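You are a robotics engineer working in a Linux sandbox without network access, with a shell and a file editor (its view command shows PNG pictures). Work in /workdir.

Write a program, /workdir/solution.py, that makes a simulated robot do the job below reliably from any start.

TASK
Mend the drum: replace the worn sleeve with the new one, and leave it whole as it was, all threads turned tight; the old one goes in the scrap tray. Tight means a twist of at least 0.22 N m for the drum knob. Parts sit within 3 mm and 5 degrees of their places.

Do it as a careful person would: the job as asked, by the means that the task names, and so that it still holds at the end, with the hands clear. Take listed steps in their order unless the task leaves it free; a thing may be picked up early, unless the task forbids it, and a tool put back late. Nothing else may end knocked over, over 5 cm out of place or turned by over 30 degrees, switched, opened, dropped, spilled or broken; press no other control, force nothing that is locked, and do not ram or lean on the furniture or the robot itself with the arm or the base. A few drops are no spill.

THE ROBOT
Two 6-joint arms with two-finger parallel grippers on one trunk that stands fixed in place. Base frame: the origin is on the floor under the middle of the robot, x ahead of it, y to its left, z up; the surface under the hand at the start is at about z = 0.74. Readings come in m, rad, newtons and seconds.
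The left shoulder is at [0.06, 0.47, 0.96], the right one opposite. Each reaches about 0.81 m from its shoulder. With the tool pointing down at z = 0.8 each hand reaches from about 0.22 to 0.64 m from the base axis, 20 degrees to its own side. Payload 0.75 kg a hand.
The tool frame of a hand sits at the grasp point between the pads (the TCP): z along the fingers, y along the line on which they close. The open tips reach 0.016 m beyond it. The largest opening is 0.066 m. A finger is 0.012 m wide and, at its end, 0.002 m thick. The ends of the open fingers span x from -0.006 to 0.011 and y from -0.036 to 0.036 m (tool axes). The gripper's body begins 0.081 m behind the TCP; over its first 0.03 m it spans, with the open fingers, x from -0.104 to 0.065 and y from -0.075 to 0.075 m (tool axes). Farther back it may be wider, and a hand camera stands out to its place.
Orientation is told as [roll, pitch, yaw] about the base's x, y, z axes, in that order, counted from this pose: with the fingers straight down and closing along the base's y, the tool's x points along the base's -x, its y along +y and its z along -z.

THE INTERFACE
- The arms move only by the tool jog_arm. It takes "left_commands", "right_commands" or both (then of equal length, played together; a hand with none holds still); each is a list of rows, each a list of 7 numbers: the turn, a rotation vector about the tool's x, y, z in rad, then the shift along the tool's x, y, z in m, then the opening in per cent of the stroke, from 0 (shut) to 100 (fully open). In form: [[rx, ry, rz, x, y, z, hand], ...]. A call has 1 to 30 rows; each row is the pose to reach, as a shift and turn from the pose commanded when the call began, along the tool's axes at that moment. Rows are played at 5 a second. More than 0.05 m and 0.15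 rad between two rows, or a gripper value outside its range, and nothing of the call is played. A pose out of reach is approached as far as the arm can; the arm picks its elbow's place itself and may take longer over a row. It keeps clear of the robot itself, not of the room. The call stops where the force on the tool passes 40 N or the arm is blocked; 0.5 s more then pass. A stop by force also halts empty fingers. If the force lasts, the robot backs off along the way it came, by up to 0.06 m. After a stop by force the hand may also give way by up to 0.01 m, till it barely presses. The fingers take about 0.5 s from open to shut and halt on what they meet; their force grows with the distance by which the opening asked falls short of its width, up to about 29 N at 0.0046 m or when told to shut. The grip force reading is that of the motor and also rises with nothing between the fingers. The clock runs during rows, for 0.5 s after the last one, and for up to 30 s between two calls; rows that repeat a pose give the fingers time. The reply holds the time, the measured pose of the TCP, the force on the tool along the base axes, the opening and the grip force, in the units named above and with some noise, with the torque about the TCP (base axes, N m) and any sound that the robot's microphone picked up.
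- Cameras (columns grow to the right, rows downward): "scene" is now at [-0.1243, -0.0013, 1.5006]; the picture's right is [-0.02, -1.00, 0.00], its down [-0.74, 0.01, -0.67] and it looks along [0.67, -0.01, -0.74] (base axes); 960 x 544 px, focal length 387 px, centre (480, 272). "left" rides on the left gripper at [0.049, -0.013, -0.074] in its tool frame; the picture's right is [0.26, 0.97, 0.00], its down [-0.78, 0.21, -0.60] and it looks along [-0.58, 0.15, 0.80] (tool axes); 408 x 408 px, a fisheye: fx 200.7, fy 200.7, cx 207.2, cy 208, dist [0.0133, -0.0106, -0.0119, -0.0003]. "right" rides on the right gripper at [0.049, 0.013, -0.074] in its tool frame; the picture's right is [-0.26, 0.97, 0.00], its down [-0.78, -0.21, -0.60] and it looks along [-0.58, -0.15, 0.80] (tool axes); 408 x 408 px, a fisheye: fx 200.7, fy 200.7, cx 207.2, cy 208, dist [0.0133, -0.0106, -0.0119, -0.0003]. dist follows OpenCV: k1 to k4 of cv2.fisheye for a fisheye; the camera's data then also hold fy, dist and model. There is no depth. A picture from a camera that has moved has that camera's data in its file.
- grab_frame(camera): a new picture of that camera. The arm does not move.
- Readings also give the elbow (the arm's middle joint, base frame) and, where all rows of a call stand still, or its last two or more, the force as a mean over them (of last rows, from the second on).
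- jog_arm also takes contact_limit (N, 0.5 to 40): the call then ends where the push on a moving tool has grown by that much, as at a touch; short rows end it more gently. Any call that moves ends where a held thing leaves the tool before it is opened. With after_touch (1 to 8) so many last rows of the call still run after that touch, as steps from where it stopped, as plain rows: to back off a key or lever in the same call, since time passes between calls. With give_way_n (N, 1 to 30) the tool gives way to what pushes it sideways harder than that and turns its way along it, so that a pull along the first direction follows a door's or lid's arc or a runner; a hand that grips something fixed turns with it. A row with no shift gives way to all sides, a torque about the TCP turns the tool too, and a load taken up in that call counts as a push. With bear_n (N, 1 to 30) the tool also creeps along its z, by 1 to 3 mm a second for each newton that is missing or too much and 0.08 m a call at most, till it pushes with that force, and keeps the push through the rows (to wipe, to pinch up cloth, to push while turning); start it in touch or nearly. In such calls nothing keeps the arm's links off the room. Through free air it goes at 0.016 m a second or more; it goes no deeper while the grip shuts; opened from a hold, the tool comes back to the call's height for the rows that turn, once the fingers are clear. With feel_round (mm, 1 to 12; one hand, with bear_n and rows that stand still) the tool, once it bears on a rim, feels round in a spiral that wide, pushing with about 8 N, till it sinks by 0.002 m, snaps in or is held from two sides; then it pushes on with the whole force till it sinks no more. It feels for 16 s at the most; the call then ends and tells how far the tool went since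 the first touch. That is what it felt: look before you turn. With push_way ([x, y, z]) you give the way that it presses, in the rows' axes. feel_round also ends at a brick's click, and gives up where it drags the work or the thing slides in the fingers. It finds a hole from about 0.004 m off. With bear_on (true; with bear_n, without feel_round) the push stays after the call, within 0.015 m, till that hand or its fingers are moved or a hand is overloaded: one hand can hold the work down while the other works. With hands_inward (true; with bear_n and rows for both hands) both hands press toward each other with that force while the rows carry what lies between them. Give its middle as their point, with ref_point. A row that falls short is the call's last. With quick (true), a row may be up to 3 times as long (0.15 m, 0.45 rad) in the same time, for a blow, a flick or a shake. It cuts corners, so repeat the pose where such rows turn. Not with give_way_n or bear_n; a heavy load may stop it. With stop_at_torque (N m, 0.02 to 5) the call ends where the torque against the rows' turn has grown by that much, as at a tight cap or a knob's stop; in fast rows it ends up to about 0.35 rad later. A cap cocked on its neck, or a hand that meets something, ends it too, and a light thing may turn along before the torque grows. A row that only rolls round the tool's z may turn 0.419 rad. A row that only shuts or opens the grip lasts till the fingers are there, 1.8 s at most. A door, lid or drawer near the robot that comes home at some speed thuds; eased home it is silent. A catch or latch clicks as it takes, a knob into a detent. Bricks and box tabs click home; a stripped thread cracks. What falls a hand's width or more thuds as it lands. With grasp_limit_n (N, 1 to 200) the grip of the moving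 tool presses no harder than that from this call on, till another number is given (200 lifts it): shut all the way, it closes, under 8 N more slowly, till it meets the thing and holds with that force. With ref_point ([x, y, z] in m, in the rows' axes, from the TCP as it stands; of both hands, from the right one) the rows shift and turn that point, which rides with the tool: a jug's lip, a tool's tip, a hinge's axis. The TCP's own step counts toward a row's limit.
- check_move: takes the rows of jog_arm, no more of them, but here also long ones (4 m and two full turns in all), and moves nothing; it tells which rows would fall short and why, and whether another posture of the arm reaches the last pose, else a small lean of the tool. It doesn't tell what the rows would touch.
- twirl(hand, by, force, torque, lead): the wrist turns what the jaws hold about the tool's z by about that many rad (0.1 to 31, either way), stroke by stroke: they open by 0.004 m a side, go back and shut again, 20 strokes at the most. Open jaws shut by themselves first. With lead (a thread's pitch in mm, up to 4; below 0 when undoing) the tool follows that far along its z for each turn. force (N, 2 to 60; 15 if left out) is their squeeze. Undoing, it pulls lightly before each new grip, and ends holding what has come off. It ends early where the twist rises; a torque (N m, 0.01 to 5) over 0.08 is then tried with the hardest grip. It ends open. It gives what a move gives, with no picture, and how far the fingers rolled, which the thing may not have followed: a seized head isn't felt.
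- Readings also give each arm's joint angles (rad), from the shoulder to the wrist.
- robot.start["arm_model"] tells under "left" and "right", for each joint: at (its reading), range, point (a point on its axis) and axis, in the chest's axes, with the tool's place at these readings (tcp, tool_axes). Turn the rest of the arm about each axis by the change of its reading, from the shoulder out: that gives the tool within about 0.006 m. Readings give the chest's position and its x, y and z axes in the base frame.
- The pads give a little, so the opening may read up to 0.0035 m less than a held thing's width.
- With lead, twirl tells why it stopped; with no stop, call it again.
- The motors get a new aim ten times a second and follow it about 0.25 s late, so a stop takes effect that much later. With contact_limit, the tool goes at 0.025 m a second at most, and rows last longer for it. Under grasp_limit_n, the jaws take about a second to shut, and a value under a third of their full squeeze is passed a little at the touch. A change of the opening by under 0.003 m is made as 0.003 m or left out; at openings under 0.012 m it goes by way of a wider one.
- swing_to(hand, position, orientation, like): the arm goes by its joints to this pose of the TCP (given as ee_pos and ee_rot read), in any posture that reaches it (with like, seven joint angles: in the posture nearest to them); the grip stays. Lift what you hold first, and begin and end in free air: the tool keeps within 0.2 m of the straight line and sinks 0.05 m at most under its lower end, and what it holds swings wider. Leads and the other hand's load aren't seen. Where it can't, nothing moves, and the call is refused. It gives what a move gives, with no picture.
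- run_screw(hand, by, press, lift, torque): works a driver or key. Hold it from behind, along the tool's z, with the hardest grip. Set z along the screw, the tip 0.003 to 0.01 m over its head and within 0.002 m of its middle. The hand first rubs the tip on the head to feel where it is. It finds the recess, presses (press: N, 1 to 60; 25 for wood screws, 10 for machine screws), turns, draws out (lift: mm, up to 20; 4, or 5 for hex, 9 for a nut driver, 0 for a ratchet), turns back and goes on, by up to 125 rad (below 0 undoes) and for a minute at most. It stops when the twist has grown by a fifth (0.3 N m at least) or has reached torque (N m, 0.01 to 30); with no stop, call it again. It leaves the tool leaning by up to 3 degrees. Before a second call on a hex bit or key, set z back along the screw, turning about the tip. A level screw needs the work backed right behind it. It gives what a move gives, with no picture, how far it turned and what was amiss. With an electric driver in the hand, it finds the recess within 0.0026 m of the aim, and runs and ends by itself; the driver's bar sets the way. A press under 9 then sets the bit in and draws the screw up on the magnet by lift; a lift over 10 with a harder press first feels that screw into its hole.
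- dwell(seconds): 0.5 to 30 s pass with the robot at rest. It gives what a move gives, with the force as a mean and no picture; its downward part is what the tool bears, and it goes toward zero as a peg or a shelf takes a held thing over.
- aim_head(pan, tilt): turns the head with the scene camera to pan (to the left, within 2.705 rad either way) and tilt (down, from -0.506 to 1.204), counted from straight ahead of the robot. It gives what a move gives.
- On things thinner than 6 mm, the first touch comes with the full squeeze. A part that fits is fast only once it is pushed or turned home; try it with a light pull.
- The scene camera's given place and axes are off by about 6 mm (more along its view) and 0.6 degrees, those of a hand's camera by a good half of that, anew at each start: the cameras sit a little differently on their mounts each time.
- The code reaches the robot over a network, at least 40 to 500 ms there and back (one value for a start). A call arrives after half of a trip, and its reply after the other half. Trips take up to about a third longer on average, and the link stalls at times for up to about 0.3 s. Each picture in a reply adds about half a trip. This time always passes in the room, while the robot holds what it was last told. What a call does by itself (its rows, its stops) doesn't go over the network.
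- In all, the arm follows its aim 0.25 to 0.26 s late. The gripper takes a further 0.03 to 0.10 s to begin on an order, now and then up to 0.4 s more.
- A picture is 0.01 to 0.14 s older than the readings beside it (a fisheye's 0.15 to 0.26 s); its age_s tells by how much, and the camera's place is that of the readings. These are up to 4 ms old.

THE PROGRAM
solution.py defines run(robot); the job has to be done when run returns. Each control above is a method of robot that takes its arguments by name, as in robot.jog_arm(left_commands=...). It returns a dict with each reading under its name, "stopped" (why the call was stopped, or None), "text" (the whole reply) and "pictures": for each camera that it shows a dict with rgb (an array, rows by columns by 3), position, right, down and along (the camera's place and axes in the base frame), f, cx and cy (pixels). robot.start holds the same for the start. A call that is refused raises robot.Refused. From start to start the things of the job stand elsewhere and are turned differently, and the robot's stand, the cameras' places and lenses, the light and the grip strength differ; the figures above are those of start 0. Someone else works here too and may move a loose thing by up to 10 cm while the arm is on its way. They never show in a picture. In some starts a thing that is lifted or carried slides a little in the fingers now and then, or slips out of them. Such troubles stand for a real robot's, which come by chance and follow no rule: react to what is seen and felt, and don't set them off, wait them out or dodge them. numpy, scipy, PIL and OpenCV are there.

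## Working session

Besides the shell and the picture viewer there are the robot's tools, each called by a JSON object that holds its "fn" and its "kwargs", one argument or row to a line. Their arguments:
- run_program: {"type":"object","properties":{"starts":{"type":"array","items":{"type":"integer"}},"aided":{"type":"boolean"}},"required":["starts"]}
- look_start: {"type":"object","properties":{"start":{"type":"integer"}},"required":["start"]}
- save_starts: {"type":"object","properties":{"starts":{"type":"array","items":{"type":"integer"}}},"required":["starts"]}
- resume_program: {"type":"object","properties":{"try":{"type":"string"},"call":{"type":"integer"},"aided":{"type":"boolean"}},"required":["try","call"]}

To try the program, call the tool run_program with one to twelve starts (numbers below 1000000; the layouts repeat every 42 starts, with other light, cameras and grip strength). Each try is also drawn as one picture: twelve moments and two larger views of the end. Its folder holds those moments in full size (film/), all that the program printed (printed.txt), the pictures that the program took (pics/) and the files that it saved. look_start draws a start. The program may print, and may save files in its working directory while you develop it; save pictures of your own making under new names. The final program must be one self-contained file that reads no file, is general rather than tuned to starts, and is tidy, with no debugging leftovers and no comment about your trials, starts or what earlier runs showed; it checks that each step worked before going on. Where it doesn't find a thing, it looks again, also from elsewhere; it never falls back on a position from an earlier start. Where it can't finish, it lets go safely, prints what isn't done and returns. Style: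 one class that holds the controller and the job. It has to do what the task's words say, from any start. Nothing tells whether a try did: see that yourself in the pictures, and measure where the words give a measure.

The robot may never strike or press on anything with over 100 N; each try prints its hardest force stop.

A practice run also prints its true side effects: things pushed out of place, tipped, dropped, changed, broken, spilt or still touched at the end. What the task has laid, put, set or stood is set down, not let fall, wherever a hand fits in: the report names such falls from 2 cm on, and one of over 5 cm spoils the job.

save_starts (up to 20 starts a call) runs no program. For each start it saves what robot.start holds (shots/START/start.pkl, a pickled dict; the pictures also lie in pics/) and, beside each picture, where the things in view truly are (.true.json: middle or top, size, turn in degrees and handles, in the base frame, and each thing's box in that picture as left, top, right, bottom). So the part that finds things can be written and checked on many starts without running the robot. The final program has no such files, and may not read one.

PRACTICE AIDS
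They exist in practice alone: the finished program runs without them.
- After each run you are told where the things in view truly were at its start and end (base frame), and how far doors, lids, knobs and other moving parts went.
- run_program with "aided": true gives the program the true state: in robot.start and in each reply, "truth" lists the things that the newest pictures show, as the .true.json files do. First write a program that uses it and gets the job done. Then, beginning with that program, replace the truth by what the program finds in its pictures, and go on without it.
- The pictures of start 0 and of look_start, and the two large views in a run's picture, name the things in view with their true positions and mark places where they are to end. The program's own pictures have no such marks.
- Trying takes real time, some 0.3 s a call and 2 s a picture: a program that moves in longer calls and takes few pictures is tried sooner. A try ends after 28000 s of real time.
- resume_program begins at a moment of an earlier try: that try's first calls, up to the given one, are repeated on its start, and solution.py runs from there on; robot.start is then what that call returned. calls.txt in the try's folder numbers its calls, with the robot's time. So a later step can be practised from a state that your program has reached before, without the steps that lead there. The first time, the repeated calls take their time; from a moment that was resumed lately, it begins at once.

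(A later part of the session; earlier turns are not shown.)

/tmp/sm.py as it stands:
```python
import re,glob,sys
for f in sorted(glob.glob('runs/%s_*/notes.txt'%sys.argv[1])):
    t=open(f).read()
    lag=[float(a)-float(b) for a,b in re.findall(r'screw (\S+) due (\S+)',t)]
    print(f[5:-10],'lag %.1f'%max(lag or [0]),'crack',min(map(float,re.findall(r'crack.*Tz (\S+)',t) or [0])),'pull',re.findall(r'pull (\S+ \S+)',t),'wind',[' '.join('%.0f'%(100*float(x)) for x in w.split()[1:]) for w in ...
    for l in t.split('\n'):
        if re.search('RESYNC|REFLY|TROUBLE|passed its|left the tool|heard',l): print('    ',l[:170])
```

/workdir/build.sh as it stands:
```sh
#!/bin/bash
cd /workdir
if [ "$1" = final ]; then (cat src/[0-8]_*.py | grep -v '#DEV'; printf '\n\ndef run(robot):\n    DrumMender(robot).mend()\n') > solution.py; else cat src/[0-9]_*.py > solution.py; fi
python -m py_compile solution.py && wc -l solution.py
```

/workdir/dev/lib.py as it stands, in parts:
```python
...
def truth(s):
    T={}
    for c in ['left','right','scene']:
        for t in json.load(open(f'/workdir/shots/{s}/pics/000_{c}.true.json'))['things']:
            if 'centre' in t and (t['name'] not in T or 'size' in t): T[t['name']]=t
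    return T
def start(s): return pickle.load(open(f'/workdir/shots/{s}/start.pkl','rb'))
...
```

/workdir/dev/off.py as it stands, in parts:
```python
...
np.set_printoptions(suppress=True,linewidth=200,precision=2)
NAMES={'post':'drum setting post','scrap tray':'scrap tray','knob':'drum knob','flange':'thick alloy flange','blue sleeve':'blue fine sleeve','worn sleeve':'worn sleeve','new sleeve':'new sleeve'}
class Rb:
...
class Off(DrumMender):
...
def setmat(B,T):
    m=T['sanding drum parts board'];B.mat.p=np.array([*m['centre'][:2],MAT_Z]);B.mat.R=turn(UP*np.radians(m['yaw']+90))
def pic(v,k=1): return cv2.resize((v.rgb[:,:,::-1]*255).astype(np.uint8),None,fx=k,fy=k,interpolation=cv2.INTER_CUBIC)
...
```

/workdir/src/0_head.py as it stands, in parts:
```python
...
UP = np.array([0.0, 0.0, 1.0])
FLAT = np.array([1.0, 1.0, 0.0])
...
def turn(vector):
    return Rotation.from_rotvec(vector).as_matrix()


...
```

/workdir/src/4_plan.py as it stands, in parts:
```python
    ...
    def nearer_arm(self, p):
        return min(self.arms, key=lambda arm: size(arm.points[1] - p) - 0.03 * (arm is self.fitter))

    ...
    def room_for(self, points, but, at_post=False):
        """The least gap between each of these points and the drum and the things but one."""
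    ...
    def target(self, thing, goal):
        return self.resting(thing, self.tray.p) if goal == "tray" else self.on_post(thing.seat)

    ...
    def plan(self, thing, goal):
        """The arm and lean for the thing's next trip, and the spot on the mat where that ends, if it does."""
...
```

```bash
cd /workdir && cat > /tmp/t6.py <<'EOF'
exec(open('/workdir/dev/off.py').read())
import sys
N=int(sys.argv[1]); rng=np.random.default_rng(int(sys.argv[2])); S=list(map(int,sys.argv[3:])) or range(42); bad=0; tot=0
for s in S:
  d=start(s);T=truth(s)
  if 'sanding drum parts board' not in T or 'scrap tray' not in T: d=start(s+420);T=truth(s+420)
  for rep in range(N):
    B=Off(Rb(d)); t0=time.time(); setmat(B,T); sh=rng.uniform(-.02,.02,3)*FLAT*(rep>0); B.mat.p=B.mat.p+sh
    for a in B.arms: a.bias[:3]=sh+rng.uniform(-.012,.012,3)*(rep>0)
    for th in B.things:
        th.p=np.array(T[NAMES[th.name]]['centre'])+sh; th.R=turn(UP*np.radians(T[NAMES[th.name]]['yaw'] or 0))
    B.post.p[2]=.76
    B.fitter = B.nearer_arm(B.post.p); o=[s,B.fitter.name[0]]; rooms=[]; xs=[]; tot+=1
    try:
      for th,g in ((B.knob,'mat'),(B.flange, "mat"), (B.blue, "mat"), (B.worn, "tray"), (B.new, "post"),(B.blue, "post"), (B.flange, "post"), (B.knob, "post")):
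        while th.place!=g and len(o)<20:
            if th is B.knob: th.R=turn(UP*rng.uniform(0,7))
            a,l,sp=B.plan(th,g); o+=[th.name[0].upper()+a.name[0]+(str(l).replace('0.','.') if l else '')]
            if sp is not None: rooms+=[B.room_for(sp[None],th)[0]]; xs+=[sp[0]]; o[-1]+='(%d,%d)'%(sp[0]*100,sp[1]*100)
            th.p,th.place=(B.target(th,g),g) if sp is None else (sp,'mat')
    except RuntimeError as e: bad+=1; print('BAD',*o,e)
    if len(S)<10 or min(rooms)<.058 or min(xs)<.27 or len(o)>12: print(*o,'room %.3f x %.3f t %.1f'%(min(rooms),min(xs),time.time()-t0))
print(bad,tot)
EOF
(python /tmp/t6.py 10 0 40 41 > /tmp/o1.txt &  python /tmp/t6.py 4 1 > /tmp/o2.txt; wait; cat /tmp/o1.txt /tmp/o2.txt)
```

```text
40 r Kr(28,-18) Fr(28,-26) Br(28,3) Wr Nl(24,-5) Nr Br Fr Kr room 0.053 x 0.244 t 1.9
40 r Kr(26,-17) Fr(26,-25) Br(26,4) Wr Nl(22,-3) Nr Br Fr Kr room 0.053 x 0.224 t 1.9
40 r Kr(27,-20) Fr(26,3) Br(25,-12) Wr Nl(23,-2) Nr Br Fr Kr room 0.045 x 0.230 t 1.8
40 r Kr(27,-20) Fr(27,3) Br(25,-12) Wr Nl(23,-2) Nr Br Fr Kr room 0.045 x 0.232 t 1.6
40 r Kr(28,-17) Fr(28,-25) Br(27,4) Wr Nl(23,-3) Nr Br Fr Kr room 0.053 x 0.239 t 1.8
40 r Kr(27,-19) Fr(27,-27) Br(24,2) Wr Nl(22,-5) Nr Br Fr Kr room 0.053 x 0.230 t 1.8
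40 r Kr(27,-17) Fr(27,-25) Br(26,6) Wr Nl(23,-1) Nr Br Fr Kr room 0.053 x 0.231 t 1.7
40 r Kr(28,-17) Fr(28,-25) Br(28,4) Wr Nl(24,-3) Nr Br Fr Kr room 0.059 x 0.243 t 2.2
40 r Kr(27,-18) Fr(27,-26) Br(26,5) Wr Nl(22,-2) Nr Br Fr Kr room 0.053 x 0.228 t 2.0
40 r Kr(27,-21) Fr(27,2) Br(25,-13) Wr Nl(23,-3) Nr Br Fr Kr room 0.045 x 0.236 t 2.1
41 l Kl(46,37) Fl(37,30) Bl(44,44) Wl.3 Nl Bl Fl Kl room 0.061 x 0.372 t 1.7
41 l Kl(46,38) Fl(36,32) Bl(43,46) Wl.3 Nl Bl Fl Kl room 0.061 x 0.370 t 1.9
41 l Kl(48,37) Fl(38,30) Bl(45,45) Wl.3 Nl Bl Fl Kl room 0.061 x 0.385 t 1.6
41 l Kl(45,36) Fl(35,30) Bl(42,44) Wl.45 Nl Bl Fl Kl room 0.061 x 0.358 t 1.6
41 l Kl(45,37) Fl(36,31) Bl(43,45) Wl.45 Nl Bl Fl Kl room 0.061 x 0.363 t 1.7
41 l Kl(46,36) Fl(36,29) Bl(43,44) Wl.3 Nl Bl Fl Kl room 0.061 x 0.365 t 1.5
41 l Kl(47,38) Fl(37,32) Bl(44,46) Wl.3 Nl Bl Fl Kl room 0.061 x 0.379 t 1.6
41 l Kl(48,37) Fl(38,30) Bl(45,45) Wl.3 Nl Bl Fl Kl room 0.061 x 0.389 t 1.8
41 l Kl(48,37) Fl(39,30) Bl(46,45) Wl.3 Nl Bl Fl Kl room 0.061 x 0.392 t 1.7
41 l Kl(47,35) Fl(38,29) Bl(45,43) Wl.3 Nl Bl Fl Kl room 0.061 x 0.382 t 1.5
0 20
8 l Kl(29,24) Fl(37,26) Bl(31,32) Wl.3 Nl Bl Fl Kl room 0.058 x 0.297 t 1.5
8 l Kl(30,26) Fl(38,28) Bl(32,34) Wl.3 Nl Bl Fl Kl room 0.058 x 0.310 t 1.5
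8 l Kl(29,24) Fl(37,26) Bl(31,32) Wl.15 Nl Bl Fl Kl room 0.058 x 0.299 t 1.5
8 l Kl(29,23) Fl(37,26) Bl(31,32) Wl.3 Nl Bl Fl Kl room 0.058 x 0.296 t 1.5
23 l Kl.15(32,14) Fl(42,12) Bl.15(30,22) Wl.15(25,-7) Wr Nl.15 Bl.15 Fl Kl.15 room 0.060 x 0.255 t 2.0
23 l Kl.15(31,15) Fl.15(41,13) Bl.15(29,23) Wl.15(24,-6) Wr Nl.15 Bl.15 Fl.15 Kl.15 room 0.060 x 0.247 t 2.0
23 l Kl.15(31,14) Fl(40,12) Bl.15(29,22) Wl.15(22,4) Wr Nl.15 Bl.15 Fl Kl.15 room 0.058 x 0.227 t 2.2
23 l Kl(32,16) Fl(42,14) Bl(31,24) Wl(24,-3) Wr Nl Bl Fl Kl room 0.061 x 0.242 t 2.1
25 l Kl(31,21) Fl(30,29) Bl(45,16) Wl(26,-2) Wr Nl Bl Fl Kl room 0.061 x 0.266 t 1.9
25 l Kl(32,22) Fl(30,30) Bl(45,17) Wl(26,-1) Wr Nl Bl Fl Kl room 0.061 x 0.268 t 1.9
34 r Kr.15(29,-14) Fr.15(37,-13) Br.15(28,-24) Wr.15 Nl.3(23,-10) Nr.15 Br.15 Fr.15 Kr.15 room 0.051 x 0.235 t 1.8
34 l Kl(32,16) Fl(31,24) Bl(41,23) Wl.15(26,-7) Wr Nl Bl Fl Kl room 0.061 x 0.266 t 2.0
34 r Kr.15(32,-14) Fr.15(40,-12) Br.15(30,-21) Wr.15 Nl.3(27,-9) Nr.15 Br.15 Fr.15 Kr.15 room 0.051 x 0.272 t 1.9
38 l Kl(32,31) Fl(40,33) Bl(46,26) Wl(28,3) Wr Nl Bl Fl Kl room 0.058 x 0.289 t 1.8
38 l Kl(31,31) Fl(39,33) Bl(45,26) Wl(30,1) Wr Nl Bl Fl Kl room 0.058 x 0.301 t 1.8
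38 l Kl(33,29) Fl(41,31) Bl(47,24) Wl(28,1) Wr Nl Bl Fl Kl room 0.058 x 0.281 t 1.8
38 l Kl(30,33) Fl(38,34) Bl(44,28) Wl(29,3) Wr Nl Bl Fl Kl room 0.058 x 0.293 t 2.0
40 r Kr(28,-18) Fr(28,-26) Br(28,3) Wr Nl(24,-5) Nr Br Fr Kr room 0.053 x 0.244 t 1.5
40 r Kr(28,-18) Fr(28,-26) Br(27,3) Wr Nl(23,-2) Nr Br Fr Kr room 0.047 x 0.238 t 1.5
40 r Kr(27,-22) Fr(27,1) Br(25,-14) Wr Nl(23,-4) Nr Br Fr Kr room 0.045 x 0.236 t 1.5
40 r Kr(28,-17) Fr(28,-25) Br(28,4) Wr Nl(24,-3) Nr Br Fr Kr room 0.053 x 0.241 t 1.4
0 168
```

```bash
cd /workdir && ./build.sh
```

```text
1401 solution.py
```

{"fn": "run_program", "kwargs": {
  "starts": [40,82,124,166,34,76,118,23,65,67],
  "aided": true
}}

```text
start 40: the program ran to its end; ended at 727 s after 544 calls; force stops 0; side effects: none; picture: runs/040_start40/film.png
truly, at the start (base frame, m): drum setting post middle [0.364, -0.069, 0.816], turned -99.0 degrees; wide steel flange middle [0.364, -0.069, 0.779], turned -99.0 degrees; new sleeve middle [0.371, 0.139, 0.769], turned 17.0 degrees; blue fine sleeve middle [0.364, -0.069, 0.839], turned -99.0 degrees; thick alloy flange middle [0.364, -0.069, 0.864], turned -99.0 degrees; drum knob middle [0.364, -0.069, 0.88], turned -99.0 degrees; worn sleeve middle [0.364, -0.069, 0.801], turned -99.0 degrees; scrap tray top [0.39, -0.22, 0.754], turned -89.0 degrees; sanding drum parts board middle [0.325, 0.029, 0.745], turned -89.0 degrees; scrap tray middle [0.39, -0.22, 0.764], turned -89.0 degrees; sanding drum leaflet middle [0.657, -0.085, 0.873], turned -80.0 degrees
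truly, at the end (base frame, m): drum setting post middle [0.367, -0.065, 0.816], turned -100.0 degrees; wide steel flange middle [0.368, -0.066, 0.779], turned -100.0 degrees; rubber drum core middle [0.367, -0.065, 0.82], turned -100.0 degrees; new sleeve middle [0.367, -0.065, 0.801], turned 109.0 degrees; blue fine sleeve middle [0.367, -0.064, 0.839], turned -99.0 degrees; thick alloy flange middle [0.367, -0.065, 0.863], turned -100.0 degrees; drum knob middle [0.367, -0.065, 0.88], turned -31.0 degrees; worn sleeve middle [0.391, -0.219, 0.773], turned -115.0 degrees; scrap tray top [0.39, -0.22, 0.754], turned -89.0 degrees; scrap tray middle [0.39, -0.22, 0.764], turned -89.0 degrees
The drum is mended, and the worn sleeve is in the scrap tray.

start 82: the program ran to its end; ended at 772 s after 615 calls; force stops 0; side effects: none; picture: runs/040_start82/film.png
truly, at the start (base frame, m): drum setting post middle [0.364, -0.069, 0.816], turned -99.0 degrees; wide steel flange middle [0.364, -0.069, 0.779], turned -99.0 degrees; new sleeve middle [0.371, 0.14, 0.769], turned 17.0 degrees; blue fine sleeve middle [0.364, -0.069, 0.839], turned -99.0 degrees; thick alloy flange middle [0.364, -0.069, 0.864], turned -99.0 degrees; drum knob middle [0.364, -0.069, 0.88], turned -99.0 degrees; worn sleeve middle [0.364, -0.069, 0.801], turned -99.0 degrees; scrap tray top [0.39, -0.22, 0.754], turned -89.0 degrees; scrap tray middle [0.39, -0.22, 0.764], turned -89.0 degrees; sanding drum parts board middle [0.325, 0.029, 0.745], turned -89.0 degrees
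truly, at the end (base frame, m): drum setting post middle [0.366, -0.067, 0.816], turned -101.0 degrees; wide steel flange middle [0.366, -0.067, 0.779], turned -102.0 degrees; rubber drum core middle [0.366, -0.067, 0.82], turned -99.0 degrees; new sleeve middle [0.366, -0.067, 0.801], turned 5.0 degrees; blue fine sleeve middle [0.366, -0.067, 0.839], turned -118.0 degrees; thick alloy flange middle [0.366, -0.067, 0.863], turned -101.0 degrees; drum knob middle [0.366, -0.067, 0.88], turned -149.0 degrees; worn sleeve middle [0.392, -0.219, 0.773], turned -111.0 degrees; scrap tray top [0.39, -0.22, 0.754], turned -89.0 degrees; scrap tray middle [0.39, -0.22, 0.764], turned -89.0 degrees
An attempt to take the flange off failed, as the flange slipped out of the fingers.
An attempt to fit the new sleeve failed, as the new sleeve is not where it was.
The drum is mended, and the worn sleeve is in the scrap tray.

start 124: the program ran to its end; ended at 724 s after 535 calls; force stops 0; side effects: none; picture: runs/040_start124/film.png
truly, at the start (base frame, m): drum setting post middle [0.364, -0.069, 0.816], turned -99.0 degrees; wide steel flange middle [0.364, -0.069, 0.779], turned -99.0 degrees; new sleeve middle [0.371, 0.139, 0.769], turned 17.0 degrees; blue fine sleeve middle [0.364, -0.069, 0.839], turned -99.0 degrees; thick alloy flange middle [0.364, -0.069, 0.864], turned -99.0 degrees; drum knob middle [0.364, -0.069, 0.88], turned -99.0 degrees; worn sleeve middle [0.364, -0.069, 0.801], turned -99.0 degrees; scrap tray top [0.39, -0.22, 0.754], turned -89.0 degrees; sanding drum parts board middle [0.325, 0.029, 0.745], turned -89.0 degrees; scrap tray middle [0.39, -0.22, 0.764], turned -89.0 degrees; sanding drum leaflet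 middle [0.657, -0.085, 0.873], turned -80.0 degrees
truly, at the end (base frame, m): drum setting post middle [0.366, -0.067, 0.816], turned -100.0 degrees; wide steel flange middle [0.366, -0.067, 0.779], turned -99.0 degrees; rubber drum core middle [0.366, -0.067, 0.82], turned -98.0 degrees; new sleeve middle [0.366, -0.066, 0.801], turned 112.0 degrees; blue fine sleeve middle [0.365, -0.066, 0.839], turned -98.0 degrees; thick alloy flange middle [0.366, -0.067, 0.863], turned -102.0 degrees; drum knob middle [0.366, -0.067, 0.88], turned -149.0 degrees; worn sleeve middle [0.39, -0.22, 0.773], turned -114.0 degrees; scrap tray top [0.39, -0.22, 0.754], turned -89.0 degrees; scrap tray middle [0.39, -0.22, 0.764], turned -89.0 degrees
The drum is mended, and the worn sleeve is in the scrap tray.

start 166: the program ran to its end; ended at 908 s after 543 calls; force stops 0; side effects: none; picture: runs/040_start166/film.png
truly, at the start (base frame, m): drum setting post middle [0.364, -0.069, 0.816], turned -99.0 degrees; wide steel flange middle [0.364, -0.069, 0.779], turned -99.0 degrees; new sleeve middle [0.371, 0.139, 0.769], turned 17.0 degrees; blue fine sleeve middle [0.364, -0.069, 0.839], turned -99.0 degrees; thick alloy flange middle [0.364, -0.069, 0.864], turned -99.0 degrees; drum knob middle [0.364, -0.069, 0.88], turned -99.0 degrees; worn sleeve middle [0.364, -0.069, 0.801], turned -99.0 degrees; scrap tray top [0.39, -0.22, 0.754], turned -89.0 degrees; sanding drum parts board middle [0.325, 0.029, 0.745], turned -89.0 degrees; scrap tray middle [0.39, -0.22, 0.764], turned -89.0 degrees; sanding drum leaflet middle [0.657, -0.085, 0.873], turned -80.0 degrees
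truly, at the end (base frame, m): drum setting post middle [0.366, -0.066, 0.816], turned -101.0 degrees; wide steel flange middle [0.365, -0.066, 0.779], turned -100.0 degrees; rubber drum core middle [0.365, -0.066, 0.82], turned -97.0 degrees; new sleeve middle [0.365, -0.065, 0.801], turned -73.0 degrees; blue fine sleeve middle [0.365, -0.065, 0.839], turned -100.0 degrees; thick alloy flange middle [0.365, -0.066, 0.863], turned -99.0 degrees; drum knob middle [0.366, -0.066, 0.88], turned -151.0 degrees; worn sleeve middle [0.391, -0.22, 0.773], turned -115.0 degrees; scrap tray top [0.39, -0.22, 0.754], turned -89.0 degrees; scrap tray middle [0.39, -0.22, 0.764], turned -89.0 degrees
The drum is mended, and the worn sleeve is in the scrap tray.

start 34: the program ran to its end; ended at 814 s after 549 calls; force stops 0; side effects: none; picture: runs/040_start34/film.png
truly, at the start (base frame, m): drum setting post middle [0.338, 0.007, 0.816], turned -115.0 degrees; wide steel flange middle [0.338, 0.007, 0.779], turned -115.0 degrees; new sleeve middle [0.434, 0.13, 0.769], turned -175.0 degrees; blue fine sleeve middle [0.338, 0.007, 0.839], turned -115.0 degrees; thick alloy flange middle [0.338, 0.007, 0.864], turned -115.0 degrees; drum knob middle [0.338, 0.007, 0.88], turned -115.0 degrees; worn sleeve middle [0.338, 0.007, 0.801], turned -115.0 degrees; scrap tray top [0.424, -0.254, 0.754], turned -95.0 degrees; scrap tray middle [0.424, -0.254, 0.764], turned -95.0 degrees; sanding drum parts board middle [0.385, 0.0, 0.745], turned -95.0 degrees
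truly, at the end (base frame, m): drum setting post middle [0.341, 0.003, 0.816], turned -115.0 degrees; wide steel flange middle [0.341, 0.003, 0.779], turned -116.0 degrees; new sleeve middle [0.341, 0.003, 0.801], turned 57.0 degrees; blue fine sleeve middle [0.341, 0.003, 0.839], turned 100.0 degrees; thick alloy flange middle [0.341, 0.003, 0.863], turned -127.0 degrees; drum knob middle [0.341, 0.003, 0.88], turned -143.0 degrees; worn sleeve middle [0.423, -0.254, 0.773], turned 156.0 degrees; scrap tray top [0.424, -0.254, 0.754], turned -95.0 degrees; scrap tray middle [0.424, -0.254, 0.764], turned -95.0 degrees
The drum is mended, and the worn sleeve is in the scrap tray.

start 76: the program ran to its end; ended at 695 s after 531 calls; force stops 0; side effects: none; picture: runs/040_start76/film.png
truly, at the start (base frame, m): drum setting post middle [0.338, 0.007, 0.816], turned -115.0 degrees; wide steel flange middle [0.338, 0.007, 0.779], turned -115.0 degrees; new sleeve middle [0.434, 0.129, 0.769], turned -175.0 degrees; blue fine sleeve middle [0.338, 0.007, 0.839], turned -115.0 degrees; thick alloy flange middle [0.338, 0.007, 0.864], turned -115.0 degrees; drum knob middle [0.338, 0.007, 0.88], turned -115.0 degrees; worn sleeve middle [0.338, 0.007, 0.801], turned -115.0 degrees; scrap tray top [0.423, -0.254, 0.754], turned -95.0 degrees; sanding drum parts board middle [0.385, 0.0, 0.745], turned -95.0 degrees; scrap tray middle [0.423, -0.254, 0.764], turned -95.0 degrees
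truly, at the end (base frame, m): drum setting post middle [0.339, 0.009, 0.816], turned -116.0 degrees; wide steel flange middle [0.339, 0.009, 0.779], turned -115.0 degrees; rubber drum core middle [0.339, 0.009, 0.82], turned -115.0 degrees; new sleeve middle [0.34, 0.009, 0.801], turned 102.0 degrees; blue fine sleeve middle [0.339, 0.01, 0.839], turned -115.0 degrees; thick alloy flange middle [0.339, 0.009, 0.863], turned -115.0 degrees; drum knob middle [0.339, 0.009, 0.88], turned -158.0 degrees; worn sleeve middle [0.425, -0.252, 0.773], turned -143.0 degrees; scrap tray top [0.424, -0.254, 0.754], turned -95.0 degrees; scrap tray middle [0.424, -0.254, 0.764], turned -95.0 degrees
The drum is mended, and the worn sleeve is in the scrap tray.

start 118: the program ran to its end; ended at 689 s after 532 calls; force stops 0; side effects: none; picture: runs/040_start118/film.png
truly, at the start (base frame, m): drum setting post middle [0.338, 0.007, 0.816], turned -115.0 degrees; wide steel flange middle [0.338, 0.007, 0.779], turned -115.0 degrees; new sleeve middle [0.434, 0.13, 0.769], turned -175.0 degrees; blue fine sleeve middle [0.338, 0.007, 0.839], turned -115.0 degrees; thick alloy flange middle [0.338, 0.007, 0.864], turned -115.0 degrees; drum knob middle [0.338, 0.007, 0.88], turned -115.0 degrees; worn sleeve middle [0.338, 0.007, 0.801], turned -115.0 degrees; scrap tray top [0.424, -0.254, 0.754], turned -95.0 degrees; sanding drum parts board middle [0.385, 0.0, 0.745], turned -95.0 degrees; scrap tray middle [0.424, -0.254, 0.764], turned -95.0 degrees
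truly, at the end (base frame, m): drum setting post middle [0.341, 0.003, 0.816], turned -115.0 degrees; wide steel flange middle [0.341, 0.003, 0.779], turned -115.0 degrees; new sleeve middle [0.341, 0.003, 0.801], turned 39.0 degrees; blue fine sleeve middle [0.341, 0.004, 0.839], turned -115.0 degrees; thick alloy flange middle [0.341, 0.003, 0.863], turned -128.0 degrees; drum knob middle [0.341, 0.003, 0.88], turned -146.0 degrees; worn sleeve middle [0.422, -0.257, 0.773], turned 158.0 degrees; scrap tray top [0.424, -0.254, 0.754], turned -95.0 degrees; scrap tray middle [0.424, -0.254, 0.764], turned -95.0 degrees
The drum is mended, and the worn sleeve is in the scrap tray.

start 23: the program ran to its end; ended at 840 s after 563 calls; force stops 0; side effects: none; picture: runs/040_start23/film.png
truly, at the start (base frame, m): drum setting post middle [0.35, 0.005, 0.816], turned -131.0 degrees; wide steel flange middle [0.35, 0.005, 0.779], turned -131.0 degrees; new sleeve middle [0.43, 0.236, 0.769], turned 156.0 degrees; blue fine sleeve middle [0.35, 0.005, 0.839], turned -131.0 degrees; thick alloy flange middle [0.35, 0.005, 0.864], turned -131.0 degrees; drum knob middle [0.35, 0.005, 0.88], turned -131.0 degrees; worn sleeve middle [0.35, 0.005, 0.801], turned -131.0 degrees; scrap tray top [0.41, -0.249, 0.754], turned -92.0 degrees; sanding drum parts board middle [0.36, 0.004, 0.745], turned -92.0 degrees; scrap tray middle [0.41, -0.249, 0.764], turned -92.0 degrees
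truly, at the end (base frame, m): drum setting post middle [0.352, 0.002, 0.816], turned -131.0 degrees; wide steel flange middle [0.352, 0.002, 0.779], turned -131.0 degrees; new sleeve middle [0.352, 0.001, 0.801], turned 132.0 degrees; blue fine sleeve middle [0.352, 0.001, 0.839], turned -133.0 degrees; thick alloy flange middle [0.352, 0.002, 0.863], turned -116.0 degrees; drum knob middle [0.352, 0.002, 0.88], turned -22.0 degrees; worn sleeve middle [0.409, -0.249, 0.773], turned 141.0 degrees; scrap tray top [0.41, -0.249, 0.754], turned -92.0 degrees; scrap tray middle [0.41, -0.249, 0.764], turned -92.0 degrees
The drum is mended, and the worn sleeve is in the scrap tray.

start 65: the program ran to its end; ended at 822 s after 578 calls; force stops 0; side effects: none; picture: runs/040_start65/film.png
truly, at the start (base frame, m): drum setting post middle [0.35, 0.005, 0.816], turned -131.0 degrees; wide steel flange middle [0.35, 0.005, 0.779], turned -131.0 degrees; new sleeve middle [0.43, 0.236, 0.769], turned 156.0 degrees; blue fine sleeve middle [0.35, 0.005, 0.839], turned -131.0 degrees; thick alloy flange middle [0.35, 0.005, 0.864], turned -131.0 degrees; drum knob middle [0.35, 0.005, 0.88], turned -131.0 degrees; worn sleeve middle [0.35, 0.005, 0.801], turned -131.0 degrees; scrap tray top [0.41, -0.249, 0.754], turned -92.0 degrees; scrap tray middle [0.41, -0.249, 0.764], turned -92.0 degrees; sanding drum parts board middle [0.36, 0.004, 0.745], turned -92.0 degrees; sanding drum leaflet middle [0.677, -0.093, 0.873], turned -84.0 degrees
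truly, at the end (base frame, m): drum setting post middle [0.351, 0.008, 0.816], turned -133.0 degrees; wide steel flange middle [0.351, 0.008, 0.779], turned -133.0 degrees; rubber drum core middle [0.352, 0.008, 0.82], turned -134.0 degrees; new sleeve middle [0.352, 0.008, 0.801], turned 69.0 degrees; blue fine sleeve middle [0.352, 0.008, 0.839], turned -133.0 degrees; thick alloy flange middle [0.351, 0.008, 0.863], turned -135.0 degrees; drum knob middle [0.351, 0.008, 0.88], turned -37.0 degrees; worn sleeve middle [0.411, -0.247, 0.773], turned -157.0 degrees; scrap tray top [0.41, -0.248, 0.754], turned -92.0 degrees; scrap tray middle [0.41, -0.248, 0.764], turned -92.0 degrees
The drum is mended, and the worn sleeve is in the scrap tray.

start 67: the program ran to its end; ended at 707 s after 533 calls; force stops 0; side effects: none; picture: runs/040_start67/film.png
truly, at the start (base frame, m): drum setting post middle [0.352, 0.077, 0.816], turned -111.0 degrees; wide steel flange middle [0.352, 0.077, 0.779], turned -111.0 degrees; new sleeve middle [0.422, 0.261, 0.769], turned -99.0 degrees; blue fine sleeve middle [0.352, 0.077, 0.839], turned -111.0 degrees; thick alloy flange middle [0.352, 0.077, 0.864], turned -111.0 degrees; drum knob middle [0.352, 0.077, 0.88], turned -111.0 degrees; worn sleeve middle [0.352, 0.077, 0.801], turned -111.0 degrees; scrap tray top [0.389, -0.102, 0.754], turned -93.0 degrees; scrap tray middle [0.389, -0.102, 0.764], turned -93.0 degrees; sanding drum parts board middle [0.344, 0.151, 0.745], turned -93.0 degrees; sanding drum leaflet middle [0.676, -0.036, 0.873], turned -97.0 degrees
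truly, at the end (base frame, m): drum setting post middle [0.355, 0.073, 0.816], turned -112.0 degrees; wide steel flange middle [0.355, 0.073, 0.779], turned -111.0 degrees; new sleeve middle [0.355, 0.073, 0.801], turned -131.0 degrees; blue fine sleeve middle [0.355, 0.074, 0.839], turned -111.0 degrees; thick alloy flange middle [0.355, 0.073, 0.863], turned -111.0 degrees; drum knob middle [0.355, 0.073, 0.88], turned -42.0 degrees; worn sleeve middle [0.388, -0.101, 0.773], turned -140.0 degrees; scrap tray top [0.389, -0.102, 0.754], turned -93.0 degrees
The drum is mended, and the worn sleeve is in the scrap tray.
```

```bash
cd /workdir && python /tmp/sm.py 040 | cut -c1-220; grep -n -B3 -A14 "TROUBLE" runs/040_start82/notes.txt | cut -c1-260 | head -60
```

```text
040_start118 lag 1.0 crack -0.09 pull ['8.15 5.8'] wind ['39 55 76'] work 7
040_start124 lag 1.4 crack -0.09 pull ['7.94 7.2'] wind ['27 42 61 72'] work 13
040_start166 lag 1.5 crack -0.09 pull ['8.29 3.5'] wind ['26 52 59'] work 8
040_start23 lag 1.1 crack -0.1 pull ['7.50 2.8'] wind ['8 27 50 60'] work 8
040_start34 lag 1.1 crack -0.11 pull ['8.26 3.0'] wind ['18 38 63 77'] work 11
040_start40 lag 1.6 crack -0.08 pull ['7.60 3.5'] wind ['26 48 69'] work 15
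040_start65 lag 1.5 crack -0.07 pull ['7.90 4.8'] wind ['21 39 50 59'] work 18
040_start67 lag 1.2 crack -0.13 pull ['8.17 3.5'] wind ['25 37 62 67'] work 8
040_start76 lag 1.5 crack -0.14 pull ['8.32 5.9'] wind ['11 30 51 59'] work 12
040_start82 lag 1.2 crack -0.07 pull ['8.29 5.3'] wind ['12 14 38 52 67'] work 10
     174 t243 HEARD ['stopped in row 6 (right hand): the held thing left the tool; the commanded pose is now the measured one'] [-2.7, -4.7, -2.0]
     174 t243 TROUBLE LookupError('the flange slipped out of the fingers') ['attempt', 'bring', 'pick', 'lift', 'move', 'follow', 'send', 'play', 'play']
     277 t368 TROUBLE LookupError('the new sleeve is not where it was') ['attempt', 'bring', 'pick', 'close_in', 'locate']
44-171 t238   pic29 m0.21 post [356.  -68.4 760.2] q0.71 true [0.365, -0.069, 0.816] -99.0 0
45-173 t241 gripped flange [357.2 -66.4 875.9] [ 0.1 -0.1] roll -0.000 w 0.0528 Fz 12.8 Tz 0.01
46-174 t243 HEARD ['stopped in row 6 (right hand): the held thing left the tool; the commanded pose is now the measured one'] [-2.7, -4.7, -2.0]
47:174 t243 TROUBLE LookupError('the flange slipped out of the fingers') ['attempt', 'bring', 'pick', 'lift', 'move', 'follow', 'send', 'play', 'play']
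48-175 t243 TRUTH post [0.365, -0.069, 0.816] -99.0 0; scrap tray [0.39, -0.22, 0.764] -89.0 0; knob [0.287, -0.212, 0.761] -19.0 0; flange [0.365, -0.069, 0.864] -97.0 0; blue sleeve [0.364, -0.07, 0.839] -99.0 0; worn sleeve [0.364, -0.07, 0.801] -99.0 0; ne
49-179 t248   pic30 m0.17 post [356.8 -68.6 758.8] q0.83 true [0.365, -0.069, 0.816] -99.0 0
50-179 t248   pic30 m0.17 flange [356.4 -69.8 865.4] q0.89 true [0.365, -0.069, 0.864] -97.0 0
51-179 t248 ONPOST flange 0.0025465238268466 0.0012827756237777184 0.890625
52-181 t250 PLAN flange mat right 0.0 [0.273 0.03  0.755]
53-184 t253   pic32 m0.33 post [356.5 -68.8 758.7] q0.78 true [0.365, -0.069, 0.816] -99.0 0
54-187 t256   pic33 m0.27 post [356.4 -68.5 759.3] q0.74 true [0.365, -0.069, 0.816] -99.0 0
55-191 t260   pic34 m0.22 post [356.  -68.6 760.1] q0.74 true [0.365, -0.069, 0.816] -99.0 0
56-194 t263 gripped flange [357.4 -66.9 875.3] [-0.2  0.1] roll 0.000 w 0.0531 Fz 7.7 Tz 0.07
57-197 t266   pic35 m0.17 flange [355.7 -69.3 902.1] q0.95 true [0.364, -0.07, 0.901] -97.0 0 held [ 2.4 -0.2 11.1] [0.7 0.6]
58-200 t271   pic36 m0.25 flange [271.9  28.2 773.9] q0.91 true [0.281, 0.029, 0.774] -84.0 1 held [ 2.6 -0.1 10.7] [0.5 0.5]
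59-201 t273 down [274.5  33.8 767.1] [-0.2 -0. ] roll -0.008 w 0.0531 Fz 10.5 Tz -0.09 load-post [-82.4  99.9 756.4]
60-206 t277   pic37 m0.34 flange [274.3  33.  754.5] q1.00 true [0.283, 0.034, 0.755] -84.0 0
61-209 t279 PLAN blue sleeve mat right 0.0 [ 0.237 -0.131  0.769]
--
80-270 t355 PLAN new sleeve post left 0.0 [ 0.235 -0.031  0.769]
81-274 t366   pic53 m0.60 new sleeve [361.9 139.8 769. ] q0.95 true [0.371, 0.14, 0.769] 17.0 0
82-277 t368   pic54 m0.53 new sleeve [345.5  53.9 769.2] q0.27 true [0.354, 0.055, 0.769] 16.0 0
83:277 t368 TROUBLE LookupError('the new sleeve is not where it was') ['attempt', 'bring', 'pick', 'close_in', 'locate']
84-278 t368 TRUTH post [0.364, -0.069, 0.816] -99.0 0; scrap tray [0.39, -0.22, 0.764] -89.0 0; knob [0.287, -0.212, 0.761] -19.0 0; flange [0.283, 0.034, 0.755] -84.0 0; blue sleeve [0.247, -0.132, 0.769] -158.0 0; worn sleeve [0.391, -0.219, 0.773] -111.0 0;
85-284 t381   pic56 m0.39 new sleeve [346.8  53.4 767. ] q0.76 true [0.354, 0.055, 0.769] 16.0 0
86-284 t381 FIND [0.345 0.054 0.774] 0.9489179253578186 0.0
87-286 t383 PLAN new sleeve post right 0.3 None
88-291 t396   pic58 m0.50 new sleeve [346.1  55.7 767.5] q0.80 true [0.354, 0.055, 0.769] 16.0 0
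89-294 t398   pic59 m0.51 new sleeve [346.   55.2 768.2] q0.80 true [0.354, 0.055, 0.769] 16.0 0
90-298 t403   pic60 m0.40 new sleeve [346.   55.3 768.2] q0.75 true [0.354, 0.055, 0.769] 16.0 0
91-304 t410 gripped new sleeve [343.   54.2 779.1] [ 8.  14.6] roll -0.010 w 0.0495 Fz 6.0 Tz -0.03
92-307 t413   pic61 m0.41 new sleeve [345.4  57.5 794.3] q0.77 true [0.354, 0.057, 0.795] 16.0 1 held [ 0.5 -0.5 11.3] [-16.9   0.1]
93-310 t418   pic62 m0.11 new sleeve [357.3 -70.  912.3] q0.81 true [0.364, -0.071, 0.912] 9.0 0 held [ 0.5 -0.6 11.3] [-16.8   0.1]
94-310 t418   pic62 m0.11 post [356.5 -68.4 759.3] q0.78 true [0.364, -0.069, 0.816] -99.0 0
95-313 t420   pic63 m0.05 new sleeve [354.8 -69.5 880.1] q0.80 true [0.362, -0.071, 0.88] 9.0 0 held [ 0.6 -0.6 11.3] [-17.    0.1]
96-313 t420   pic63 m0.05 post [356.5 -68.2 759.8] q0.76 true [0.364, -0.069, 0.816] -99.0 0
97-315 t422 over [354.2 -69.9 891.6] [10.2 13.7] roll 0.001 w 0.0495 Fz 1.9 Tz 0.01 load-post [ -0.1   0.1 880.7]
```

```bash
cd /workdir && rm -rf runs/040_*/pics && ./build.sh final && cp solution.py dev/solution_041.py && rm -rf src_041 && cp -r src src_041 && awk 'length>120' solution.py; grep -n -i "DEV\|truth\|pickle\|open(\|self\.note\|self\.say\|self\.seen\|trial\|earlier" solution.py; python -m pyflakes solution.py 2>&1 | head; grep -c "^class " solution.py; tail -8 solution.py
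```

```text
1325 solution.py
python3.13: No module named pyflakes
1
            try:
                withdraw()
            except failures as error:
                print(f"The hands may not be free and clear, as {error}.")


def run(robot):
    DrumMender(robot).mend()
```

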